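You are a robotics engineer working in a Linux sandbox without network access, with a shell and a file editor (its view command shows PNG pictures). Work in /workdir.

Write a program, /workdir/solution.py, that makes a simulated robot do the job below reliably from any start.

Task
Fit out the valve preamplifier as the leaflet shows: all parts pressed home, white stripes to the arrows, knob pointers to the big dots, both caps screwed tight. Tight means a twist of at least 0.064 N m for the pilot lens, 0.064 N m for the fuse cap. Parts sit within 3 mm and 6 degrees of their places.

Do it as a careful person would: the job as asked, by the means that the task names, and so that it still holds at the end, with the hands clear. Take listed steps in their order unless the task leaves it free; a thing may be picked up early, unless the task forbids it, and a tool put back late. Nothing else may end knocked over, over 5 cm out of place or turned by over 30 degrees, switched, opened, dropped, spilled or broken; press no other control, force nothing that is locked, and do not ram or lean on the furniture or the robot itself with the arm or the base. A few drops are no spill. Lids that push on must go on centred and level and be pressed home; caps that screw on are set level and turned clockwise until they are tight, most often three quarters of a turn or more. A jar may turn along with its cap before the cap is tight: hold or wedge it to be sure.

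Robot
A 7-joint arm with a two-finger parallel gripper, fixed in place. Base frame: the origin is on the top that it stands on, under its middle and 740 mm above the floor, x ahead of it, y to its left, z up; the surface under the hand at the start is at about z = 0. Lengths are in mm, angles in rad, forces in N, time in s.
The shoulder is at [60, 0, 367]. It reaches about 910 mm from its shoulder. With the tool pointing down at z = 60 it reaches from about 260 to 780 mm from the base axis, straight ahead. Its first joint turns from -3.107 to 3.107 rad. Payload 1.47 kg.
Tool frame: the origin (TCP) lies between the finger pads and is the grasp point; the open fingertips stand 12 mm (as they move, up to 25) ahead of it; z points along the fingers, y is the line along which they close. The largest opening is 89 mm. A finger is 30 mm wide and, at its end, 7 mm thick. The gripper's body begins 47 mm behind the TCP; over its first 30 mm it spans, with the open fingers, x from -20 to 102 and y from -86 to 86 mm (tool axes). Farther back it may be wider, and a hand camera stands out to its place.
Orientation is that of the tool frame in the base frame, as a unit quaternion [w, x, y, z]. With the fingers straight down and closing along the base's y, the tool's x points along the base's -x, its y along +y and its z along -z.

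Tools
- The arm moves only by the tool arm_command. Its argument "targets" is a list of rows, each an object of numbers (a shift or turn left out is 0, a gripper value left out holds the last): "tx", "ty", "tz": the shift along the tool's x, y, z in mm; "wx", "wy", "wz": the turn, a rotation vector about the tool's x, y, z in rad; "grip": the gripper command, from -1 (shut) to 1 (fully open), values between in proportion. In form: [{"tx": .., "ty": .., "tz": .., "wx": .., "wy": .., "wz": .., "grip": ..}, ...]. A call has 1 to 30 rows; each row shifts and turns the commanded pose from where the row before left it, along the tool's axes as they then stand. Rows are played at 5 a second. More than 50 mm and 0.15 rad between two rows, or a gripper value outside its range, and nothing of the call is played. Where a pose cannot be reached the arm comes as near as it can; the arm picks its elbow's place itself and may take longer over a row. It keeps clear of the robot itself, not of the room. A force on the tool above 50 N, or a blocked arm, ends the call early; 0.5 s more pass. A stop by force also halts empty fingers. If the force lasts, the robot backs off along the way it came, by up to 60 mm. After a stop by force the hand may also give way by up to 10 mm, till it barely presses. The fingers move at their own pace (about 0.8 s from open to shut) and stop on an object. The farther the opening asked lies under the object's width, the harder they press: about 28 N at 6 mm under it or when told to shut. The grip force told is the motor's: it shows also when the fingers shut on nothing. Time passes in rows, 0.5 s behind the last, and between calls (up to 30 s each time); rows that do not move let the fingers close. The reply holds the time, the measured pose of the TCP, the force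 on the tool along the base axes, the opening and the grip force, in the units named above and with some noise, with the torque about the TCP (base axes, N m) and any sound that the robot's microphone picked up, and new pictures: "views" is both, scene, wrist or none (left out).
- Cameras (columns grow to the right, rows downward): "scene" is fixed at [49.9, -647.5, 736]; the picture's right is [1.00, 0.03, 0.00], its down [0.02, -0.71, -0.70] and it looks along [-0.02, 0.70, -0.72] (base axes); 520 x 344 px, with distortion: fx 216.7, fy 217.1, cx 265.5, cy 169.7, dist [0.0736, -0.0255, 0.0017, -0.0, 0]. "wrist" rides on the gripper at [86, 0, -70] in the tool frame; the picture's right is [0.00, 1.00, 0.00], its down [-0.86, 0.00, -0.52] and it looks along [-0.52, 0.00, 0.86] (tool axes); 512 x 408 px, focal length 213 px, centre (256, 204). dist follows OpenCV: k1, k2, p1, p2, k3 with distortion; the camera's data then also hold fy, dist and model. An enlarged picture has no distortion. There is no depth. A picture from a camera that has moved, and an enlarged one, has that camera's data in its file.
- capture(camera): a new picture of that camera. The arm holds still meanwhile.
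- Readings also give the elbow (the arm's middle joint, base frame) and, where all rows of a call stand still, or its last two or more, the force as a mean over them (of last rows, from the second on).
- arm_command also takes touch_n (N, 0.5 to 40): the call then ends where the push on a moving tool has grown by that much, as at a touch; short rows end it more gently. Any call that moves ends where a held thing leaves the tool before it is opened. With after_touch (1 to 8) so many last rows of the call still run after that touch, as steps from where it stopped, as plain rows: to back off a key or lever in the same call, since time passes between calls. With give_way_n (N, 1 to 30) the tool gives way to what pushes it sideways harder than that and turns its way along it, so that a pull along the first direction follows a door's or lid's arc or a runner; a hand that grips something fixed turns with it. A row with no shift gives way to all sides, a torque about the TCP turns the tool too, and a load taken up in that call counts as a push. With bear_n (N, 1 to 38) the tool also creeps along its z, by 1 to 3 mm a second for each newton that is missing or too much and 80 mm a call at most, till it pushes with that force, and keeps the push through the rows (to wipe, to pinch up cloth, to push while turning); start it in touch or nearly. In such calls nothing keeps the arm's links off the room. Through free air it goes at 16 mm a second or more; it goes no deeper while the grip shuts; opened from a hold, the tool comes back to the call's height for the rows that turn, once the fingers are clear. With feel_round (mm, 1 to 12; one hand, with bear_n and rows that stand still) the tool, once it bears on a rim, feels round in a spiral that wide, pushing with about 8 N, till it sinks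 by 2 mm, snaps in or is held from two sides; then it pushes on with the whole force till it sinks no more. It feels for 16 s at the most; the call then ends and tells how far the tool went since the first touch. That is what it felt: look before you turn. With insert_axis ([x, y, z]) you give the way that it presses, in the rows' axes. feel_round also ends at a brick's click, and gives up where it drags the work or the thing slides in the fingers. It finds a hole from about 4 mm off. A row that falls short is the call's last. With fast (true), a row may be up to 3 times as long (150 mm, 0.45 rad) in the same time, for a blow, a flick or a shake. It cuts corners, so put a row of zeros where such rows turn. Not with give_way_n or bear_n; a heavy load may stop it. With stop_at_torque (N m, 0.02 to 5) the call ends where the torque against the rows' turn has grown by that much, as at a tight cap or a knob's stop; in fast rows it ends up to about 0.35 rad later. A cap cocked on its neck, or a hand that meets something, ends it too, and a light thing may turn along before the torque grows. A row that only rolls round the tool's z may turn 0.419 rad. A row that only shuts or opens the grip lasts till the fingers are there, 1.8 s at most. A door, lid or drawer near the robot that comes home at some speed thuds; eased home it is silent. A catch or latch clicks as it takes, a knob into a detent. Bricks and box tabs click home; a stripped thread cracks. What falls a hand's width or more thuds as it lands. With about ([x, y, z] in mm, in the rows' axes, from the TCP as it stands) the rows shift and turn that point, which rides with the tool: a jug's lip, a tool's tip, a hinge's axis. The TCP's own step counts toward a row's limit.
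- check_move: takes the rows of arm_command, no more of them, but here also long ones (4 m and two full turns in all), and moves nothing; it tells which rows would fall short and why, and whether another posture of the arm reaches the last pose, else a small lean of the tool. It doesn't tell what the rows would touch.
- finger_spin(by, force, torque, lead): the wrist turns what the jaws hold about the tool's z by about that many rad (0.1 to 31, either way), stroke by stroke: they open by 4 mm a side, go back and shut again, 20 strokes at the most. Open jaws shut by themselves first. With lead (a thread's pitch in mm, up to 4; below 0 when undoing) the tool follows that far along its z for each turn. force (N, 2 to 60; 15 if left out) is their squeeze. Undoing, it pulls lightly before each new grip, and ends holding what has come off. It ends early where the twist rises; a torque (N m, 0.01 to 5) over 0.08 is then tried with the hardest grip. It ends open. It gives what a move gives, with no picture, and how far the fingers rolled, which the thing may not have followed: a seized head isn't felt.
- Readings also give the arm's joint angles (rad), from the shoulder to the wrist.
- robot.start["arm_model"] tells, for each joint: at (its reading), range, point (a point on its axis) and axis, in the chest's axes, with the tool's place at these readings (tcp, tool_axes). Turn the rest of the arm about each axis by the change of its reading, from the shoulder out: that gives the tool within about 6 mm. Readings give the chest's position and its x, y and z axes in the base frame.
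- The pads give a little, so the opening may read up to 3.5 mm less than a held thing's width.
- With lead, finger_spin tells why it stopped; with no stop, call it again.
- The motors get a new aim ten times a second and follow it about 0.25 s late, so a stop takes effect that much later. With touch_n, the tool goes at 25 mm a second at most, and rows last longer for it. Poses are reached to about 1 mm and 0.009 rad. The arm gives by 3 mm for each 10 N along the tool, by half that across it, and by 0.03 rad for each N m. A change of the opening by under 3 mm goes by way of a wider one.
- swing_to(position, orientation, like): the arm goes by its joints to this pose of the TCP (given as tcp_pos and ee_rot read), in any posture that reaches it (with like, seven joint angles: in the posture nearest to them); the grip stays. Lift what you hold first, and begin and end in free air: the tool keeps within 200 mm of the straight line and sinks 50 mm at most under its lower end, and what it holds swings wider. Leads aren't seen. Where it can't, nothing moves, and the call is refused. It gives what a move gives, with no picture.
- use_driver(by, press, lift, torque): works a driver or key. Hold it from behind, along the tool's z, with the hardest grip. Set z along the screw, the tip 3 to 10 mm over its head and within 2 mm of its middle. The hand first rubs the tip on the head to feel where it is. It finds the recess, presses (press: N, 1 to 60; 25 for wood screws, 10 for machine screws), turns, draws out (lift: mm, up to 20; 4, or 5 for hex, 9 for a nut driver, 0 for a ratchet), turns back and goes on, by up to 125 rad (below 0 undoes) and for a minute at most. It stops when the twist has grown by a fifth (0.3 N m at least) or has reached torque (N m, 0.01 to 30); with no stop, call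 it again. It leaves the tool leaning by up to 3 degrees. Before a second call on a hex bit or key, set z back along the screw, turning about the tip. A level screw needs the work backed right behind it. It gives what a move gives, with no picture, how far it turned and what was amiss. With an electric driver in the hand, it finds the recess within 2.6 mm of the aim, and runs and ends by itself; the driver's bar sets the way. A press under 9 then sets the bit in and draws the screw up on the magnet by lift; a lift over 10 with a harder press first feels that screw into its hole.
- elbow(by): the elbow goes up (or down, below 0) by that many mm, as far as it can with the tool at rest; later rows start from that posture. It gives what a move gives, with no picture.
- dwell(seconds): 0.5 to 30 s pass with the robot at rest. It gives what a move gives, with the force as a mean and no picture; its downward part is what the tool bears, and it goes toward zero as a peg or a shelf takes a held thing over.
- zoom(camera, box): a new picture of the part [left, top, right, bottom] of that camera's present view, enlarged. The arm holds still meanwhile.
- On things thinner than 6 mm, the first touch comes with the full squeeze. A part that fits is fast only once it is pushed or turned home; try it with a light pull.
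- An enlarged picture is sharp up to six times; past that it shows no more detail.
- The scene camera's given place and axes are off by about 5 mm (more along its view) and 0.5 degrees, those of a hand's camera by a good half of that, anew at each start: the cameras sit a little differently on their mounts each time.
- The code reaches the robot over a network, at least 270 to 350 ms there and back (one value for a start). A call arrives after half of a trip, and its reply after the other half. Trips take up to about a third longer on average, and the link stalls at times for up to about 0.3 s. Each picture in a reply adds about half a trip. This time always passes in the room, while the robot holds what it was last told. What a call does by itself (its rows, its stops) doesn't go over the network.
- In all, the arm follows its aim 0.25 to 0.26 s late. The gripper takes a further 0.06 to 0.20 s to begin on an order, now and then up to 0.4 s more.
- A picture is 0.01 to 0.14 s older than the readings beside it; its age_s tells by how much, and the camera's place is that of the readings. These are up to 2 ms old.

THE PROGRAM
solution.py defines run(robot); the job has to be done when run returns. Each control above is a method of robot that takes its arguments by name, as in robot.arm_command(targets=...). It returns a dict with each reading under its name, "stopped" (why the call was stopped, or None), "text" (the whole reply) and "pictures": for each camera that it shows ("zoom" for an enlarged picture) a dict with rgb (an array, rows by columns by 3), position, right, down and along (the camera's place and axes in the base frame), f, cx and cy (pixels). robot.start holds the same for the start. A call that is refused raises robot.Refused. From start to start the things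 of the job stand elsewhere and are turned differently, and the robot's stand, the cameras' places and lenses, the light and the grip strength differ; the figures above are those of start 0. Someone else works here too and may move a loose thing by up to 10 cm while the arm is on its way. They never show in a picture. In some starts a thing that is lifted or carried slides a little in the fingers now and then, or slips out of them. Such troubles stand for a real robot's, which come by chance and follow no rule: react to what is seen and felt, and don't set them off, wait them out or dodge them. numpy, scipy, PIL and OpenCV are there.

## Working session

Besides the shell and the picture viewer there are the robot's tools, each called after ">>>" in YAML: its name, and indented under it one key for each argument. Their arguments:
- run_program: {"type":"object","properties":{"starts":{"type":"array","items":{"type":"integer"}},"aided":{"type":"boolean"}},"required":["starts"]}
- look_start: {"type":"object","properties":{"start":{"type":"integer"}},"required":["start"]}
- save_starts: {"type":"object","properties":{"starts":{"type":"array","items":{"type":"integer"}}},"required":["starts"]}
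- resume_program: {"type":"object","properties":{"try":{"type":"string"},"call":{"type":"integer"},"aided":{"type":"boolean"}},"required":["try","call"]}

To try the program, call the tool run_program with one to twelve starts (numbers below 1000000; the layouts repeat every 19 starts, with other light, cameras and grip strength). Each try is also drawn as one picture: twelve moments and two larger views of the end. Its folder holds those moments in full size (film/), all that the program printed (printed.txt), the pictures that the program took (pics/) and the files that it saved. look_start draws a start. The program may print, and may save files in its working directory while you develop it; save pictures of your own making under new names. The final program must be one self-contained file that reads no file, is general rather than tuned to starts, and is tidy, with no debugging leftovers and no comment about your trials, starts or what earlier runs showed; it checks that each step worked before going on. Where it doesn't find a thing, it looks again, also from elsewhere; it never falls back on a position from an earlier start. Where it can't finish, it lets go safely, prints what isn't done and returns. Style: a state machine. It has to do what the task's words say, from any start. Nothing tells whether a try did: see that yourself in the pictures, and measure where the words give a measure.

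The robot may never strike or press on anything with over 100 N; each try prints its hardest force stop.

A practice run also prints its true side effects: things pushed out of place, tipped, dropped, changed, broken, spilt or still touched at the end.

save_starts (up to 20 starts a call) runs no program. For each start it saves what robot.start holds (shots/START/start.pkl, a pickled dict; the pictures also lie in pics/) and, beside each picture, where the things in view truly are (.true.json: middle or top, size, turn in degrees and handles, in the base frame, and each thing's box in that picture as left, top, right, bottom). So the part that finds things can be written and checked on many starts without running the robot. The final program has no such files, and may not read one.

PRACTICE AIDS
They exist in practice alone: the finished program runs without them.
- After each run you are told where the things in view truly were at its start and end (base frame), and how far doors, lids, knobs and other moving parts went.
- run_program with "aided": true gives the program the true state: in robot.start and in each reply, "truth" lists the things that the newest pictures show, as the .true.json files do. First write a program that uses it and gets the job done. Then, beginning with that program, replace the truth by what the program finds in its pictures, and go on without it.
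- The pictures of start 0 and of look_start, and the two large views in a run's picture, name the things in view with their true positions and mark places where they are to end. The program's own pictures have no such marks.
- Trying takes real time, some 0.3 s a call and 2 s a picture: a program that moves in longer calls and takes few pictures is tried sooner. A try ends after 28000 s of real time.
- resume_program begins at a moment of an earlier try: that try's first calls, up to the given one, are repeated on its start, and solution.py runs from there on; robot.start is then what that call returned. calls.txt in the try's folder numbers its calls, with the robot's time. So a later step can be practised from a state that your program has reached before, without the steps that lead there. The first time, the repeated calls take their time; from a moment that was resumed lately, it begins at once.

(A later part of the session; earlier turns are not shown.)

```bash
cd /workdir && cat src/20_vision.py src/25_fixtures.py
```

```text
# ------------------------------------------------------------------ pictures

# Each paint's tint and its spread: red and blue against green, and brightness, all as logarithms.
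PAINTS = {
    "black": ((0.08, -0.04, -1.3), (0.14, 0.15, 0.75)), "smoke": ((0.09, 0.08, -0.2), (0.08, 0.09, 0.7)),
    "gloss": ((0.12, 0.06, -0.1), (0.11, 0.12, 1.0)), "steel": ((0.02, 0.16, 0.7), (0.12, 0.12, 0.6)),
    "red": ((1.15, -0.15, -0.7), (0.45, 0.22, 1.0)), "pink": ((0.6, 0.06, 0.2), (0.55, 0.16, 0.8)),
    "brown": ((0.47, -0.29, -0.65), (0.16, 0.17, 0.6)), "brass": ((0.16, -0.68, -0.9), (0.12, 0.27, 0.7)),
    "green": ((-0.52, -0.33, -0.3), (0.24, 0.2, 1.0)), "blue": ((-0.27, 0.55, -0.2), (0.22, 0.2, 1.0)),
    "cream": ((0.04, 0.04, 0.6), (0.13, 0.16, 0.5)), "mirror": ((0.05, -0.08, -0.4), (0.2, 0.2, 0.9)),
    "ebony": ((0.14, -0.06, -1.0), (0.18, 0.2, 0.9)), "wood": ((0.25, -0.3, 0.6), (0.2, 0.22, 0.6)),
}


class Lens:
    """How the wrist camera really sits on its mount, and the tint that it gives the bench."""

    def __init__(self):
        self.error = np.zeros(6)
        self.bench_tint = vec(-0.05, -0.25)

    def pose(self, step=0.0):
        error = self.error + step
        return Pose(error[:3], turn(error[3:]))


def pick(image, pixels):
    """The image's values at these pixel places."""
    flat = np.clip(pixels.reshape(-1, 2), -9, 30000).astype(np.float32)
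    count = len(flat)
    flat = np.concatenate([flat, np.zeros((1024 - count % 1024, 2), np.float32)]).reshape(-1, 1024, 2)
    values = cv2.remap(image, flat, None, cv2.INTER_LINEAR, borderMode=cv2.BORDER_REPLICATE)
    return values.reshape((-1,) + image.shape[2:])[:count].reshape(pixels.shape[:-1] + image.shape[2:])


def blurred(image, sigma):
    return cv2.GaussianBlur(image, (0, 0), sigma)


class Picture:
    """One picture of the wrist camera."""

    def __init__(self, data, lens, opening):
        self.rgb = np.ascontiguousarray(data["rgb"])
        self.lens = lens
        axes = np.column_stack([data["right"], data["down"], data["along"]])
        self.told = Pose(data["position"], Rotation.from_matrix(axes).as_matrix())
        self.f = float(data["f"])
        self.middle = vec(data["cx"], data["cy"]) - 0.5
        self.size = vec(*self.rgb.shape[1::-1])
        self.opening = opening

    def reduced(self, point, scale):
        """A copy with at most so many pixels to the mm at this point."""
        share, copied = min(scale / self.scale(point), 1.0), copy(self)
        copied.rgb = cv2.resize(self.rgb, None, fx=share, fy=share, interpolation=cv2.INTER_AREA)
        copied.f, copied.middle, copied.size = self.f * share, (self.middle + 0.5) * share - 0.5, vec(*copied.rgb.shape[1::-1])
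        return copied

    @property
    def camera(self):
        return self.told @ self.lens.pose()

    @property
    def matrix(self):
        """Takes a way from the camera to its pixel, in homogeneous form."""
        return np.array([[self.f, 0, self.middle[0]], [0, self.f, self.middle[1]], [0, 0, 1]]) @ self.camera.R.T

    def flatten(self, local):
        return self.f * local[..., :2] / np.maximum(local[..., 2:], 1e-3) + self.middle

    def project(self, points):
        return self.flatten(self.camera.into(points))

    def normals(self, points, tangents):
        """Where these edge points show, and the edges' normals in the picture."""
        pixels = self.project(points)
        along = unit(self.project(points + 0.05 * tangents) - pixels)
        return pixels, along[..., ::-1] * vec(1, -1)

    def scale(self, points):
        """Pixels to the mm at these points."""
        return self.f / np.maximum(self.camera.into(points)[..., 2], 1.0)

    def inside(self, pixels, margin=1.0):
        return np.all((pixels >= margin) & (pixels <= self.size - 1 - margin), -1)

    def free(self):
        """1 where the hand leaves the view free, 0 where it does not and along the border."""
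        mask = np.zeros(self.rgb.shape[:2], np.float32)
        mask[2:-2, 2:-2] = 1
        camera = Pose(LENS_PLACE, LENS_AXES) @ self.lens.pose()
        for solid in finger_solids(self.opening) + [PALM]:
            corners = camera.into(solid.skin(999))
            corners = np.clip(self.flatten(corners[corners[:, 2] > 5]), -9999, 9999)
            cv2.fillConvexPoly(mask, cv2.convexHull(np.round(corners).astype(np.int32)), 0)
        return mask

    def tones(self, blur=0.8):
        """The picture on a scale on which a step counts alike in light and in shade."""
        return blurred(np.log(self.rgb.astype(np.float32) + 12), blur)

    def edges(self, spread):
        """Sharp edges as vectors of twice their normal's angle, spread over so many pixels."""
        tones = self.tones()
        tones -= blurred(tones, 4)
        dx, dy = (cv2.Sobel(tones, cv2.CV_32F, *order, scale=1 / 8) for order in ((1, 0), (0, 1)))
        thin = cv2.Canny((1000 * dx).astype(np.int16), (1000 * dy).astype(np.int16), 8, 14, L2gradient=True) > 0
        xx, xy, yy = (cv2.transform(product, np.ones((1, 3))) for product in (dx * dx, dx * dy, dy * dy))
        weight = thin * self.free() / (xx + yy + 0.04 ** 2)
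        field = blurred(cv2.merge([(xx - yy) * weight, 2 * xy * weight]), spread) * np.float32(2.5 * spread)
        return field / np.maximum(np.hypot(field[..., :1], field[..., 1:]), 1)

    def tints(self):
        """Red and blue against green, counted from the bench's tint, and brightness against the surroundings."""
        red, green, blue = cv2.split(blurred(np.log(self.rgb.astype(np.float32) + 4), 0.7))
        light = (red + green + blue) / 3
        around = cv2.medianBlur(cv2.resize(40 * light, (64, 51), interpolation=cv2.INTER_AREA).astype(np.uint8), 21)
        around = cv2.resize(around.astype(np.float32) / 40, light.shape[::-1])
        bench_red, bench_blue = self.lens.bench_tint.astype(np.float32)
        return cv2.merge([red - green - bench_red, blue - green - bench_blue, light - around])


def likeness(tints, paint):
    tint, width = np.float32(PAINTS[paint])
    return np.exp(-0.5 * cv2.transform(((tints - tint) / width) ** 2, np.ones((1, 3))))


def strangeness(tints):
    """Near 1 where a tint is not that of the bench, lit or in shade."""
    red, blue, light = cv2.split(tints)
    off = (red / np.where(red < 0, 0.12, 0.06)) ** 2 + (blue / 0.07) ** 2 + (np.maximum(np.abs(light) - 0.8, 0) / 0.3) ** 2
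    return (1 - np.exp(-0.5 * off)).astype(np.float32)


def nearest_edges(tones, pixels, normals, reach):
    """How far along its normal each pixel place is from a strong edge, and that edge's strength."""
    steps = np.arange(-np.ceil(reach) - 1, np.ceil(reach) + 1.01, 0.5)
    along = normals[:, ::-1] * vec(-1, 1)
    line = pixels[:, None] + steps[None, :, None] * normals[:, None]
    profile = sum(pick(tones, line + k * along[:, None]) for k in (-1.5, 0, 1.5)) / 3
    slope = norm(profile[:, 2:] - profile[:, :-2])
    steps = steps[1:-1]
    before, here, after = slope[:, :-2], slope[:, 1:-1], slope[:, 2:]
    peaks = np.where((here >= before) & (here > after), here, 0)
    best = np.argmax(np.sqrt(np.minimum(peaks, 0.25)) * np.exp(-0.5 * (1.5 * steps[1:-1] / reach) ** 2), 1)
    rows = np.arange(len(pixels))
    a, b, c = before[rows, best], here[rows, best], after[rows, best]
    offsets = steps[1:-1][best] + 0.25 * np.clip((a - c) / np.minimum(a - 2 * b + c, -1e-6), -1, 1)
    return offsets, peaks[rows, best]


def fit(edges_of, pose, pictures, slack, reaches, screens=(), calibrate=False):
    """Lays a model's edges on those in the pictures.

    edges_of(eye) gives points and tangents in the model's frame; slack tells how far each of the six
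    parts of the pose may be off; reaches, how many mm to search in each round. It gives the pose and
    the share of the edges that met one in a picture. With calibrate, the camera's mount is fitted too.
    """
    start, lens = pose, pictures[0].lens
    slack = np.r_[slack, (8, 8, 8, 0.01, 0.01, 0.01) if calibrate else np.zeros(6)] + 1e-7
    views = [(picture, picture.tones(), picture.free()) for picture in pictures]
    share = 0.0
    for reach in reaches:
        slopes, misses, weights, widths = [], [], [], []
        for picture, tones, free in views:
            camera = picture.camera
            points, tangents = edges_of(pose.into(camera.p))
            points, tangents = pose.out(points), tangents @ pose.R.T
            pixels, normals = picture.normals(points, tangents)
            seen = (pick(free, pixels) > 0.99) & ~hidden(points, camera.p, screens)
            if seen.sum() < 6:
                continue
            points, pixels, normals = points[seen], pixels[seen], normals[seen]
            scale = np.median(picture.scale(points))
            width = max(reach * scale, 2.0)
            offsets, strengths = nearest_edges(tones, pixels, normals, width)
            local = camera.into(points)
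            pull = np.c_[normals, -np.sum(normals * local[:, :2], 1) / local[:, 2]] * picture.f / local[:, 2:]
            push = pull @ camera.R.T
            slopes.append(np.c_[push, np.cross(points - pose.p, push), -pull, -np.cross(local, pull)])
            misses.append(offsets)
            weights.append(strengths ** 2 / (strengths ** 2 + 0.05 ** 2) / (0.5 + (0.3 * scale) ** 2))
            widths.append(np.c_[np.full(len(offsets), width), strengths])
        if not slopes:
            return pose, 0.0
        slopes, misses, weights, widths = map(np.concatenate, (slopes, misses, weights, widths))
        drift = np.r_[pose.p - start.p, rotvec_of(pose.R @ start.R.T), lens.error if calibrate else np.zeros(6)]
        step = np.zeros(12)
        for _ in range(5):
            trust = 0.1 * weights / (1 + (3 * (misses - slopes @ step) / widths[:, 0]) ** 2) ** 2
            step = np.linalg.solve(slopes.T @ (trust[:, None] * slopes) + np.diag(slack ** -2.0),
                                   slopes.T @ (trust * misses) - drift / slack ** 2)
        pose = pose.nudged(step[:6])
        lens.error = lens.error + step[6:] * calibrate
        share = np.mean((np.abs(misses - slopes @ step) < widths[:, 0] / 2) & (widths[:, 1] > 0.04))
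    return pose, share


# ------------------------------------------------------------------ fixtures

def circle(x, y, z, radius, spacing=3.0):
    """Marks along a level circle. A mark is a point and the tangent there."""
    angles = np.linspace(0, 2 * np.pi, max(int(2 * np.pi * radius / spacing), 10), endpoint=False)
    return np.c_[vec(x, y, z) + radius * level(angles), level(angles + np.pi / 2)]


def polyline(corners, spacing=5.0):
    corners = np.array(corners, float)
    sides = [(np.linspace(a, b, int(norm(b - a) / spacing) + 2)[1:-1], unit(b - a)) for a, b in zip(corners, corners[1:])]
    return np.concatenate([np.c_[points, way + 0 * points] for points, way in sides])


def rectangle(half_x, half_y, z, spacing=5.0):
    return polyline([(sx * half_x, sy * half_y, z) for sx, sy in ((1, 1), (-1, 1), (-1, -1), (1, -1), (1, 1))], spacing)


def marks_of(marks):
    return lambda eye: (marks[:, :3], marks[:, 3:])


DECK, SOCKET_TOP = 55.0, 69.5
SOCKETS = [(-128, 69), (-60, 69), (8, 69), (-128, 5), (-64, 5), (0, 5), (64, 5), (128, 5)]
SHAFTS = [(-81, -67), (-27, -67), (27, -67), (81, -67)]
LAMP, FUSE_HOLDER = (-135, -67), (135, -67)
CHASSIS_MARKS = np.concatenate(
    [circle(x, y, z, radius) for x, y in SOCKETS for z, radius in ((SOCKET_TOP, 17.4), (SOCKET_TOP, 4.2), (DECK, 24.45))]
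    + [circle(x, y, DECK, 13.4) for x, y in SHAFTS])
CHASSIS_OUTLINE = rectangle(165, 100, DECK)

RACK_TOP = 20.0
RACK_HOLES = [(60.0 * i, 68.3 * j) for i in (-1, 0, 1) for j in (-1, 0, 1)]
RACK_MARKS = np.concatenate([circle(x, y, RACK_TOP, 11.2) for x, y in RACK_HOLES] + [rectangle(87, 98, RACK_TOP)])
STAND_TOP = 12.0
STAND_MARKS = rectangle(50, 18, STAND_TOP, 3.0)

LEAFLET_SLOPE = 60.5 * DEG
LEAFLET_MARKS = polyline([(-211, 113, 202), (-211, 0, 2), (211, 0, 2), (211, 113, 202)], 8.0)
ROBOT_SOLIDS = [Box((-137, -134, 0), (140, 218, 104)), Cylinder(75, 0, 480), Cylinder(52, 0, 900, Pose((-95, 160, 0)))]


def chassis_solids(pose):
    def post(place, radius, top):
        return Cylinder(radius, DECK, top, pose @ Pose((*place, 0)))

    return ([Box((-165, -100, 0), (165, 100, DECK), pose), Box((62, 36, DECK), (162, 98, 111), pose),
             post(LAMP, 9, 69), post(FUSE_HOLDER, 8, 75)]
            + [post(place, 17.4, SOCKET_TOP) for place in SOCKETS] + [post(place, 3, 70) for place in SHAFTS])


def leaflet_solids(pose):
    """The leaflet, its stand and the wall behind them."""
    return [Box((-219, -3, -8), (219, 310, 3), pose @ Pose(R=turn(X * LEAFLET_SLOPE))),
            Box((-213, 60, 0), (213, 200, 100), pose), Box((-213, 115, 0), (213, 200, 200), pose),
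            Box((-2000, 195, 0), (2000, 400, 1500), pose)]


class Chart:
    """A square of the bench seen from above, in cells."""

    def __init__(self, middle, half, cell):
        self.cell = cell
        self.corner = vec(middle[0] - half, middle[1] - half, 0)
        line = np.arange(0, 2 * half, cell)
        self.points = self.corner + np.stack(np.meshgrid(line, line, [0]), -1)[:, :, 0]

    def warp(self, picture, image, z):
        """The image as it falls on the plane at this height."""
        camera = picture.camera
        mapping = picture.matrix @ np.column_stack([X * self.cell, Y * self.cell, self.corner + Z * z - camera.p])
        return cv2.warpPerspective(image, mapping, self.points.shape[:2], flags=cv2.INTER_LINEAR | cv2.WARP_INVERSE_MAP)

    def at(self, layer, points):
        return pick(layer.astype(np.float32), (points - self.corner)[..., :2] / self.cell)

    def mean(self, pictures, image_of, z):
        """What the pictures show on the plane at this height; 0 where none shows it."""
        total = count = np.float32(0.01)
        for picture in pictures:
            seen = self.warp(picture, picture.free(), z)
            if seen.any():
                total, count = total + seen * self.warp(picture, image_of(picture), z), count + seen
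        return (total - 0.01) / count + np.zeros(self.points.shape[:2], np.float32)

    def edges(self, pictures, z):
        """The edges on the plane at this height, as most of the pictures show them."""
        total, count = np.zeros(self.points.shape[:2], complex), np.full(self.points.shape[:2], 0.7)
        for picture in pictures:
            seen = self.warp(picture, picture.free(), z) > 0.99
            if not seen.any():
                continue
            points, camera = self.points[seen] + Z * z, picture.camera
            spread = max(0.9 * self.cell * np.median(picture.scale(points)), 1.0)
            found = self.warp(picture, picture.edges(spread), z)[seen] @ np.array([1, 1j])
            normal, local = np.exp(0.5j * np.angle(found)), camera.into(points)
            across = np.c_[normal.real, normal.imag, -(normal.real * local[:, 0] + normal.imag * local[:, 1]) / local[:, 2]]
            total[seen] += np.abs(found) * np.exp(2j * heading_of(across @ camera.R.T))
            count[seen] += 1
        return total / count

    def edge_terms(self, pictures, marks):
        return [(marks[marks[:, 2] == z], self.edges(pictures, z)) for z in np.unique(marks[:, 2])]

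    def best_match(self, terms, headings, allowed=1.0):
        """Where marks agree best with their layers, of edges or of plain values: the pose, and a score of up to 1."""
        marks = np.concatenate([some for some, _ in terms])
        half = int(norm(marks[:, :2]).max() / self.cell) + 1
        best = (None, -1.0)
        for heading in headings:
            score = 0
            for some, layer in terms:
                column, row = np.round(upright(0 * Z, heading).out(some[:, :3])[:, :2] / self.cell).astype(int).T + half
                angles = 2 * (heading_of(some[:, 3:]) + heading)
                channels = [(layer.real, -np.cos(angles)), (layer.imag, -np.sin(angles))] if np.iscomplexobj(layer) else [(layer, 1)]
                for values, weights in channels:
                    stencil = np.zeros((2 * half + 1, 2 * half + 1), np.float32)
                    np.add.at(stencil, (row, column), weights / len(marks))
                    score = score + cv2.filter2D(values.astype(np.float32), -1, stencil, borderType=cv2.BORDER_CONSTANT)
            score = score * allowed
            place = np.unravel_index(np.argmax(score), score.shape)
            best = max(best, (upright(self.points[place], heading), score[place]), key=lambda found: found[1])
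        return best


ON_BENCH = vec(15, 15, 0, 0, 0, 0.2)


def showing(pictures, points, share=0.25):
    return [picture for picture in pictures if picture.inside(picture.project(points)).mean() > share]


def settle(marks, pose, pictures, reaches, screens=(), calibrate=False):
    """Fits the marks of something that stands on the bench."""
    pictures = showing(pictures, pose.out(marks[:, :3]), 0.1)
    return fit(marks_of(marks), pose, pictures, ON_BENCH, reaches, screens, calibrate) if pictures else (pose, 0.0)


@dataclass(eq=False)
class Fixture:
    """The chassis or one of the two wooden blocks: the valve rack and the fuse stand."""
    marks: np.ndarray
    build: callable
    pose: Pose

    @property
    def solids(self):
        return self.build(self.pose)

    def refit(self, pictures, reaches=(3, 1.5, 0.8), screens=(), calibrate=False):
        """Tells whether the pictures show it at about its place, and then sets that place right."""
        pose, share = settle(self.marks, self.pose, pictures, reaches, self.solids + list(screens), calibrate)
        if share > 0.5:
            self.pose = pose
        return share > 0.5


def find_chassis(pictures, chart, screens=(), calibrate=False):
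    terms = chart.edge_terms(pictures, np.concatenate([CHASSIS_MARKS, CHASSIS_OUTLINE]))
    pose, _ = chart.best_match(terms, np.arange(0, 360, 4) * DEG)
    for reaches in ((10, 9, 7), (7, 5, 4)):
        pose, _ = settle(CHASSIS_MARKS, pose, pictures, reaches, chassis_solids(pose), calibrate)
    chassis = Fixture(CHASSIS_MARKS, chassis_solids, pose)
    return chassis if chassis.refit(pictures, (3, 2, 1.5, 1), screens, calibrate) else None


def measure_bench_tint(pictures, chassis):
    """Sets the bench's tint to the commonest one round the chassis."""
    points = chassis.out(np.concatenate([rectangle(165 + out, 100 + out, 0) for out in (40, 80, 120, 160)])[:, :3])
    tints = np.concatenate([pick(picture.tints(), picture.project(points))[picture.inside(picture.project(points))]
                            for picture in showing(pictures, points, 0.1)])[:, :2]
    tint = np.median(tints, 0)
    for width in (0.2, 0.1, 0.1):
        tint = np.average(tints, 0, np.exp(-0.5 * (norm(tints - tint) / width) ** 2))
    pictures[0].lens.bench_tint = pictures[0].lens.bench_tint + tint


def find_leaflet(pictures, chart, bare, elsewhere):
    """The leaflet, by its foot: paper behind, the bare bench in front and at both ends."""
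    paper = chart.mean(pictures, lambda picture: np.clip((picture.rgb.min(-1) - np.float32(80)) / 60, 0, 1), 0)
    terms = [(polyline([(-205, 12, 0), (205, 12, 0), (150, 70, 0), (-150, 70, 0)]), paper * (1 - bare) * elsewhere),
             (polyline([(-235, 15, 0), (-222, -10, 0), (222, -10, 0), (235, 15, 0)]), bare)]
    pose, score = chart.best_match(terms, np.arange(0, 360, 3) * DEG)
    fits = [settle(LEAFLET_MARKS, pose @ Pose(X * slide), pictures, (12, 6, 2)) for slide in range(-54, 55, 18)]
    return max(fits, key=lambda found: found[1])[0] if score > 0.45 else None


def find_block(marks, pictures, chart, allowed, screens):
    top, (half_x, half_y) = marks[0, 2], marks[:, :2].max(0)
    wood = chart.mean(pictures, lambda picture: likeness(picture.tints(), "wood"), top)
    terms = chart.edge_terms(pictures, marks) + [(rectangle(half_x - 7, half_y - 7, top), wood),
                                                 (rectangle(half_x + 9, half_y + 9, top, 10.0), 1 - wood)]
    pose, score = chart.best_match(terms, np.arange(0, 180, 4) * DEG, allowed)
    return Fixture(marks, lambda at: [Box((-half_x, -half_y, 0), (half_x, half_y, top), at)],
                   settle(marks, pose, pictures, (6, 4, 2, 1.5), screens)[0]) if score > 0.42 else None
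```

```bash
cd /workdir && cat src/30_parts.py src/35_finding.py
```

```text
# --------------------------------------------------------------------- parts

class Shape:
    """A body of revolution round z, with its foot at z = 0.

    outline lists (radius, height) from foot to top, creases the sharp rings, paints the stretches of
    surface (from, to, paint). waist is where the fingers may hold it (radius, from, to); mark is the
    course of its white line (from, to, width); core is what blocks the view where the outline is glass.
    """

    def __init__(self, outline, creases, paints, waist, mark=None, core=None):
        self.outline = np.array(outline, float)
        self.creases, self.paints, self.waist, self.mark = creases, paints, waist, mark
        self.radius, self.height = self.outline.max(0)
        self.has_pins = outline[0][1] > 0
        radii, heights = np.array(core or outline, float).T
        self.core = heights + 1e-4 * np.arange(len(heights)), radii
        self.stencils = {}

    def skin(self):
        """Points all over it."""
        outline = np.r_[[(0, 0), (9.7, 1), (9.7, 13.5)], self.outline[1:]] if self.has_pins else self.outline
        rings = np.concatenate([np.linspace(a, b, int(norm(b - a) / 4) + 2) for a, b in zip(outline, outline[1:])])
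        return (rings[:, :1, None] * level(np.arange(12) * np.pi / 6) + rings[:, 1:, None] * Z).reshape(-1, 3)

    def visible(self, points, eye):
        path = points[:, None] + np.geomspace(0.7, 110, 24)[:, None] * unit(eye - points)[:, None]
        return np.all(norm(path[..., :2]) > np.interp(path[..., 2], *self.core, left=0, right=0) - 0.35, 1)

    def edges(self, eye, spacing=1.6):
        """Points and tangents of the edges that show from this place."""
        off, side = norm(eye[:2]) + 1e-6, heading_of(eye)
        starts, ends = self.outline[:-1], self.outline[1:]
        normals = unit(ends - starts)[:, ::-1] * vec(1, -1)
        found = []

        def facing(normal, radius, height, angles):
            return normal[0] * (off * np.cos(angles) - radius) + normal[1] * (eye[2] - height) > 0

        def ring(radius, height, keep=None):
            angles = np.linspace(-np.pi, np.pi, int(2 * np.pi * radius / spacing) + 4, endpoint=False)
            angles = side + (angles if keep is None else angles[keep(angles)])
            found.append(np.c_[radius * level(angles) + height * Z, level(angles + np.pi / 2)])

        for (radius, height), end, normal in zip(starts, ends, normals):
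            cosine = (radius * normal[0] - normal[1] * (eye[2] - height)) / (normal[0] * off + 1e-9)
            if abs(cosine) < 1:
                count = int(norm(end - (radius, height)) / spacing * off / norm(eye - height * Z)) + 1
                line = (radius, height) + np.outer((np.arange(count) + 0.5) / count, end - (radius, height))
                for way in level(side + np.arccos(cosine) * vec(-1, 1)):
                    tangent = -normal[1] * way + normal[0] * Z
                    found.append(np.c_[np.outer(line[:, 0], way) + np.outer(line[:, 1], Z), np.tile(tangent, (count, 1))])
        for (radius, height), below, above in zip(starts[1:], normals, normals[1:]):
            if (radius, height) not in self.creases:
                ring(radius, height, lambda a: facing(below, radius, height, a) != facing(above, radius, height, a))
        for radius, height in self.creases:
            ring(radius, height)
        found = np.concatenate(found)
        found = found[self.visible(found[:, :3], eye)]
        return found[:, :3], found[:, 3:]

    def patches(self, eye, count):
        """For each paint, points on it that face this place; none where it does not show."""
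        shares, angles = (np.arange(160) * 0.618) % 1, np.linspace(0, 2 * np.pi, 160)
        found = []
        for start, end, _ in self.paints:
            way = np.subtract(end, start)
            radius, height = (start + np.outer(0.15 + 0.7 * shares, way)).T
            points = radius[:, None] * level(angles) + height[:, None] * Z
            normals = unit(way[1] * level(angles) - way[0] * Z)
            points = points[(np.sum(normals * unit(eye - points), 1) > 0.3) & self.visible(points, eye)]
            found.append(points[np.linspace(0, len(points) - 1, count).astype(int)] if len(points) > 12 else None)
        return found

    def halo(self, eye, count):
        """Points that show a little outside its outline."""
        rings = np.concatenate([circle(0, 0, height, radius + 0.1)[:, :3] for radius, height in self.outline])
        frame = Pose(Z * self.height / 2, axes_from(eye - Z * self.height / 2, Z))
        local, distance = frame.into(rings), norm(eye - frame.p)
        flat = local * (distance / (distance - local[:, 2:])) * vec(1, 1, 0)
        ways = level(np.linspace(0, 2 * np.pi, count, endpoint=False))
        return frame.out(flat[np.argmax(ways @ flat.T, 1)] + 5 * ways)

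    def stencil(self, slant, distance, count):
        """Edges, halo and paints in fixed numbers, as seen from this angle to the axis; and which paints show."""
        key = slant, distance, count
        if key not in self.stencils:
            eye = self.height / 2 * Z + distance * vec(np.sin(slant), 0, np.cos(slant))
            points, tangents = self.edges(eye)
            some = np.linspace(0, len(points) - 1, count).astype(int)
            patches = self.patches(eye, count // 6)
            shown = [k for k, patch in enumerate(patches) if patch is not None]
            points = np.concatenate([points[some] + 0.3 * tangents[some], points[some], self.halo(eye, count // 6)]
                                    + [patches[k] for k in shown])
            self.stencils[key] = np.c_[points, np.ones(len(points))].T.astype(np.float32), shown
        return self.stencils[key]


def valve(base, glass, micas, colour):
    foot, top = [(0, 13.5), (base, 13.5), (base, 34)], glass[-1][1]
    straight = [height for radius, height in glass if radius == max(glass)[0]]
    return Shape(foot + glass, foot[1:] + [(11.3, height) for height in micas],
                 [((base, 13.5), (base, 34), colour), ((11, micas[0]), (11, micas[1]), "smoke"), ((11.3, top - 8), (2, top - 2), "smoke")],
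                 (max(glass)[0], *straight), ((base, 15), (base, 32.5), 4.2), foot + [(11, 34), (11, top - 8), (0, top - 2)])


def transformer(colour):
    return Shape([(0, 13.5), (16, 13.5), (16, 25), (17.4, 25), (17.4, 68.8), (16.2, 70), (0, 70)],
                 [(16, 13.5), (17.4, 25), (17, 69.6)],
                 [((17.4, 25), (17.4, 69), colour), ((16, 70), (0, 70), colour), ((16, 13.5), (16, 25), "black")],
                 (17.4, 25, 68), ((17.4, 28), (17.4, 66), 4.2))


def knob(colour, top):
    return Shape([(0, 0), (14.4, 0), (14.4, 1.2), (11, 2.8), (10.6, 19.5), (9.8, 20.3), (0, 20.3)],
                 [(14.4, 1.2), (10.2, 20)],
                 [((14.4, 1.3), (11, 2.9), colour), ((11, 3), (10.6, 19.5), colour), ((9.8, 20.3), (0, 20.3), top)],
                 (11, 4, 19.5), ((9.2, 20.3), (3.5, 20.3), 2.0))


SHAPES = {
    "power valve": valve(16, [(15, 34), (18.4, 41), (18.4, 93), (13.5, 102), (7, 105.3), (0, 106)], (41.5, 90), "ebony"),
    "rectifier": valve(15.8, [(14, 34), (14, 83), (12.2, 88), (7, 92), (0, 93)], (41, 77), "red"),
    "pre valve": valve(15.8, [(14, 34), (14, 67), (12.2, 72), (7, 76), (0, 77)], (40.6, 61), "brown"),
    "shield": Shape([(0, 0), (19.7, 0), (19.7, 84.5), (17.7, 86.3), (0, 86.3)], [(19.7, 0), (17.7, 86.3), (7.9, 86.3)],
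                    [((19.7, 0), (19.7, 84), "mirror"), ((17.7, 86.3), (7.9, 86.3), "steel"), ((7.9, 86.3), (0, 86.3), "smoke")],
                    (19.7, 20, 84)),
    "input transformer": transformer("green"),
    "output transformer": transformer("blue"),
    "black knob": knob("black", "gloss"),
    "red knob": knob("red", "pink"),
    "bulb": Shape([(0, 0), (4.5, 0), (4.5, 13.5), (5.5, 19), (5.5, 23), (3.6, 26.8), (0, 28)], [(4.5, 0), (4.5, 13.5)],
                  [((4.5, 0), (4.5, 13.5), "brass"), ((5.3, 24), (1.5, 28.4), "cream")], (5.5, 18, 24)),
    "fuse": Shape([(0, 0), (3, 0), (3, 32), (0, 32)], [(3, 0), (3, 26), (3, 32)],
                  [((3, 12), (3, 32), "mirror"), ((3, 32), (0, 32), "cream")], (3, 14, 32)),
    "lens": Shape([(0, 0), (12.6, 0), (12.6, 17.5), (12.2, 17.5), (12.2, 24), (10, 28.3), (5.5, 31.2), (0, 32)],
                  [(12.6, 0), (12.4, 17.5)],
                  [((12.6, 0), (12.6, 17), "mirror"), ((12.2, 18), (12.2, 24), "red"), ((11, 27.8), (3, 32.8), "red")], (12.4, 2, 24)),
    "fuse cap": Shape([(0, 0), (11.6, 0), (11.6, 22.8), (10.4, 24), (0, 24)], [(11.6, 0), (10.4, 24)],
                      [((11.6, 0), (11.6, 22), "black"), ((10.4, 24), (0, 24), "gloss")], (11.5, 2, 23)),
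}


# ------------------------------------------------------------- finding parts

TINT_LOW, TINT_STEP, TINT_COUNT = vec(-1.2, -1.5, -2.8), vec(0.025, 0.025, 0.2), (140, 110, 22)


@lru_cache(None)
def paint_table():
    """For each tint: how like each paint it is, and last, how like the bench or the blocks."""
    tints = np.float32(TINT_LOW + TINT_STEP * np.indices(TINT_COUNT).reshape(3, -1, 1).transpose(1, 2, 0))
    strange = strangeness(tints)
    layers = [likeness(tints, paint) * (1 if paint == "mirror" else strange) for paint in PAINTS]
    return np.array([(127 * layer[:, 0]).astype(np.int8) for layer in layers + [np.maximum(1 - strange, likeness(tints, "wood"))]])


class Clues:
    """A picture's edges and tints, in a form against which many guesses are scored quickly."""

    def __init__(self, picture, screens):
        self.picture = picture
        columns, rows = np.meshgrid(*(np.linspace(0, size - 1, int(size) // 3) for size in picture.size))
        depths = first_entry(picture.camera.p, np.stack([columns, rows, 1 + 0 * rows], -1) @ np.linalg.inv(picture.matrix).T, screens)
        depths = cv2.resize(np.minimum(depths + 4, 9999).astype(np.int16), picture.size.astype(int), interpolation=cv2.INTER_NEAREST)
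        free, steps = picture.free(), np.round((picture.tints() - TINT_LOW) / TINT_STEP).astype(np.int32)
        self.tints = np.ravel_multi_index(cv2.split(steps), TINT_COUNT, "clip").astype(np.int32).ravel()
        self.cosine, self.sine = ((127 * layer).astype(np.int8).ravel() for layer in cv2.split(picture.edges(1.7)))
        self.depths = (depths * free).astype(np.int16).ravel()

    def foreign(self):
        """Near 1 where the picture shows neither the bench nor a block."""
        return 1 - paint_table()[-1][self.tints].reshape(self.picture.rgb.shape[:2]) / np.float32(127)

    def tally(self, shape, feet, axes, count, totals):
        """Adds for each guess how well its edges, its halo and each of its paints agree, and how much of each shows."""
        picture, camera, middles = self.picture, self.picture.camera, feet + axes * shape.height / 2
        chosen = np.flatnonzero(picture.inside(picture.project(middles), -10))
        if not len(chosen):
            return
        sights = camera.p - middles[chosen]
        views = 100 * np.round(angle_between(sights, axes[chosen]) / 0.12) + np.round(np.log(norm(sights)) / 0.5)
        lens = np.array([[1, 0, 0.5], [0, 1, 0.5], [0, 0, 1]]) @ picture.matrix
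        across = unit(np.cross(axes[chosen], sights))
        frames = np.float32(np.stack([np.cross(across, axes[chosen]), across, axes[chosen], feet[chosen] - camera.p]) @ lens.T)
        width, height = picture.size.astype(np.int32)
        for view in np.unique(views):
            stencil, shown = shape.stencil(0.12 * (view // 100), np.exp(0.5 * (view % 100)), count)
            layers = np.repeat([-1] + [list(PAINTS).index(shape.paints[k][2]) for k in shown], count // 6)
            starts = np.r_[0, count + np.arange(len(shown) + 1) * (count // 6)]
            sizes, group = np.diff(starts, append=count + len(layers)), np.flatnonzero(views == view)
            for some in np.array_split(group, len(group) // 1500 + 1):
                u, v, depth = frames[:, some].T @ stencil
                u, v = u / depth, v / depth
                du, dv = u[:, :count] - u[:, count:2 * count], v[:, :count] - v[:, count:2 * count]
                index = np.clip(v[:, count:], 0, height - 1).astype(np.int32) * width + np.clip(u[:, count:], 0, width - 1).astype(np.int32)
                rim, seen = index[:, :count], np.float32(depth[:, count:] < self.depths[index])
                agree = (self.cosine[rim] * (dv * dv - du * du) - self.sine[rim] * (2 * du * dv)) / (du * du + dv * dv + 1e-9)
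                values = np.c_[agree, paint_table()[layers, self.tints[index[:, count:]]]] * seen / 127
                sums = np.add.reduceat(np.stack([values, seen], 1), starts, 2) / sizes
                totals[np.ix_(chosen[some], (0, 1), [0, 1] + [k + 2 for k in shown])] += sums * sums[:, 1:, :1]


def agreements(shape, feet, axes, clues, count=36):
    totals = np.zeros((len(feet), 2, 2 + len(shape.paints)), np.float32)
    for one in clues:
        one.tally(shape, feet, axes, count, totals)
    return np.maximum(totals[:, 0], 0) / (totals[:, 1] + 1e-3), totals[:, 1] / (totals[:, 1] + 0.25)


def merits(shape, feet, axes, clues, count=36):
    """How well the pictures bear out these guesses, from 0 to 1."""
    values, seen = agreements(shape, feet, axes, clues, count)
    paints = np.exp((np.sum(seen[:, 2:] * np.log(values[:, 2:] + 0.03), 1) - 0.2) / (seen[:, 2:].sum(1) + 0.1))
    return seen[:, 0] * values[:, 0] * (0.6 + 0.4 * values[:, 1]) * paints ** 0.5


@dataclass(eq=False)
class Part:
    """A part; where it has a stripe or a pointer and that was seen, its x axis points to it."""
    kind: str
    pose: Pose
    merit: float = 0.0
    marked: bool = False
    sure: bool = False

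    @property
    def shape(self):
        return SHAPES[self.kind]

    @property
    def axis(self):
        return self.pose.R[:, 2]

    @property
    def middle(self):
        return self.pose.out(Z * self.shape.height / 2)

    @property
    def stands(self):
        return self.axis[2] > 0.99

    @property
    def solid(self):
        return Cylinder(self.shape.radius, 0, self.shape.height, self.pose)

    def overlaps(self, other):
        spine = self.pose.out(np.outer(np.linspace(*self.shape.outline[[0, -1], 1] + vec(3, -3), 9), Z))
        return np.sort(other.solid.distance(spine))[1] < 0.3 * self.shape.radius


def polish(part, clues, steps):
    """Moves a guess uphill. One that does not stand may also lean and rise."""
    shape, middle, axis = part.shape, part.middle, part.axis
    sways = [0.0] if abs(axis[2]) > 0.999 else [-1.0, 0, 1]
    moves = np.array(list(product([-1.0, 0, 1], [-1.0, 0, 1], sways, sways, sways)))
    for step in steps:
        axes = unit(axis + moves[:, 3:] @ axes_from(axis, Z)[:, :2].T * 2 * step / shape.height)
        middles = middle + step * moves[:, :3]
        scores = merits(shape, middles - axes * shape.height / 2, axes, clues, 72)
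        middle, axis = middles[scores.argmax()], axes[scores.argmax()]
    return Part(part.kind, Pose(middle - axis * shape.height / 2, axes_from(axis, X)), scores.max())


def best_guesses(kind, feet, axes, clues, count):
    """The best of many guesses, each at a place of its own."""
    shape = SHAPES[kind]
    scores, middles, found = merits(shape, feet, axes, clues), feet + axes * shape.height / 2, []
    while len(found) < count and len(scores) and scores.max() > 0.03:
        best = scores.argmax()
        found.append(polish(Part(kind, Pose(feet[best], axes_from(axes[best], X))), clues, (1.5, 1.5, 0.75)))
        scores[(norm(middles - middles[best]) < 0.8 * shape.radius + 6) & (axes @ axes[best] > 0.5)] = 0
    return found


def refine(part, pictures, screens, reaches=(2.5, 1.5, 0.8, 0.5)):
    """Fits a part to close pictures; gives it anew, and the share of its edges that were met."""
    slack = vec(4, 4, 0.3, 0.003, 0.003, 0) if abs(part.axis[2]) > 0.999 else vec(4, 4, 3, 0.1, 0.1, 0.1)
    pose, share = fit(part.shape.edges, part.pose, pictures, slack, reaches, screens)
    return replace(part, pose=pose), share


def mark_evidence(part, picture, screens, angles):
    """For each angle round a part: how much a picture shows a white line there, and how well it could."""
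    start, end, width = part.shape.mark
    radius, height = np.linspace(start, end, 12).T
    ways = level(angles[:, None, None] + np.outer(width / radius, (-0.85, -0.25, 0, 0.25, 0.85)))
    points = part.pose.out(radius[:, None, None] * ways + height[:, None, None] * Z)
    across, up = unit(np.subtract(end, start))
    normals, eye = (up * level(angles) - across * Z) @ part.pose.R.T, picture.camera.p
    pixels = picture.project(points)
    white = pick(picture.tones(max(0.1 * width * picture.scale(part.middle), 0.5)).min(-1), pixels)
    shown = (pick(picture.free(), pixels).min(-1) > 0.99) & ~hidden(points[:, :, 2], eye, screens)
    contrast = np.where(shown, white[..., 1:4].min(-1) - np.maximum(white[..., 0], white[..., 4]), np.nan)
    contrast = np.take_along_axis(np.sort(contrast, 1), (0.3 * shown.sum(1)).astype(int)[:, None], 1)[:, 0]
    facing = np.sum(normals * unit(eye - points[:, 6, 2]), -1)
    dazzled = np.clip((5.55 - np.median(white[..., [0, 4]], (1, 2))) / 0.4, 0.1, 1)
    return np.nan_to_num(contrast), np.clip((facing - 0.2) / 0.4, 0, 1) * (shown.mean(1) > 0.6) * dazzled


def find_mark(part, pictures, screens):
    """The angle round a part's axis of its stripe or pointer, and how clearly that shows."""
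    angles = np.arange(360) * DEG
    contrasts, weights = np.array([mark_evidence(part, picture, screens, angles) for picture in pictures]).transpose(1, 0, 2)
    score = np.sum(weights * np.sqrt(np.clip(contrasts, 0, 1)), 0) / (weights.sum(0) + 0.3)
    score = ndimage.uniform_filter1d(score, 3, mode="wrap")
    near = (score.argmax() + np.arange(-12, 13)) % 360
    return np.angle(np.sum(np.maximum(score[near] - 0.4 * score.max(), 0) * np.exp(1j * angles[near]))), score.max()
```

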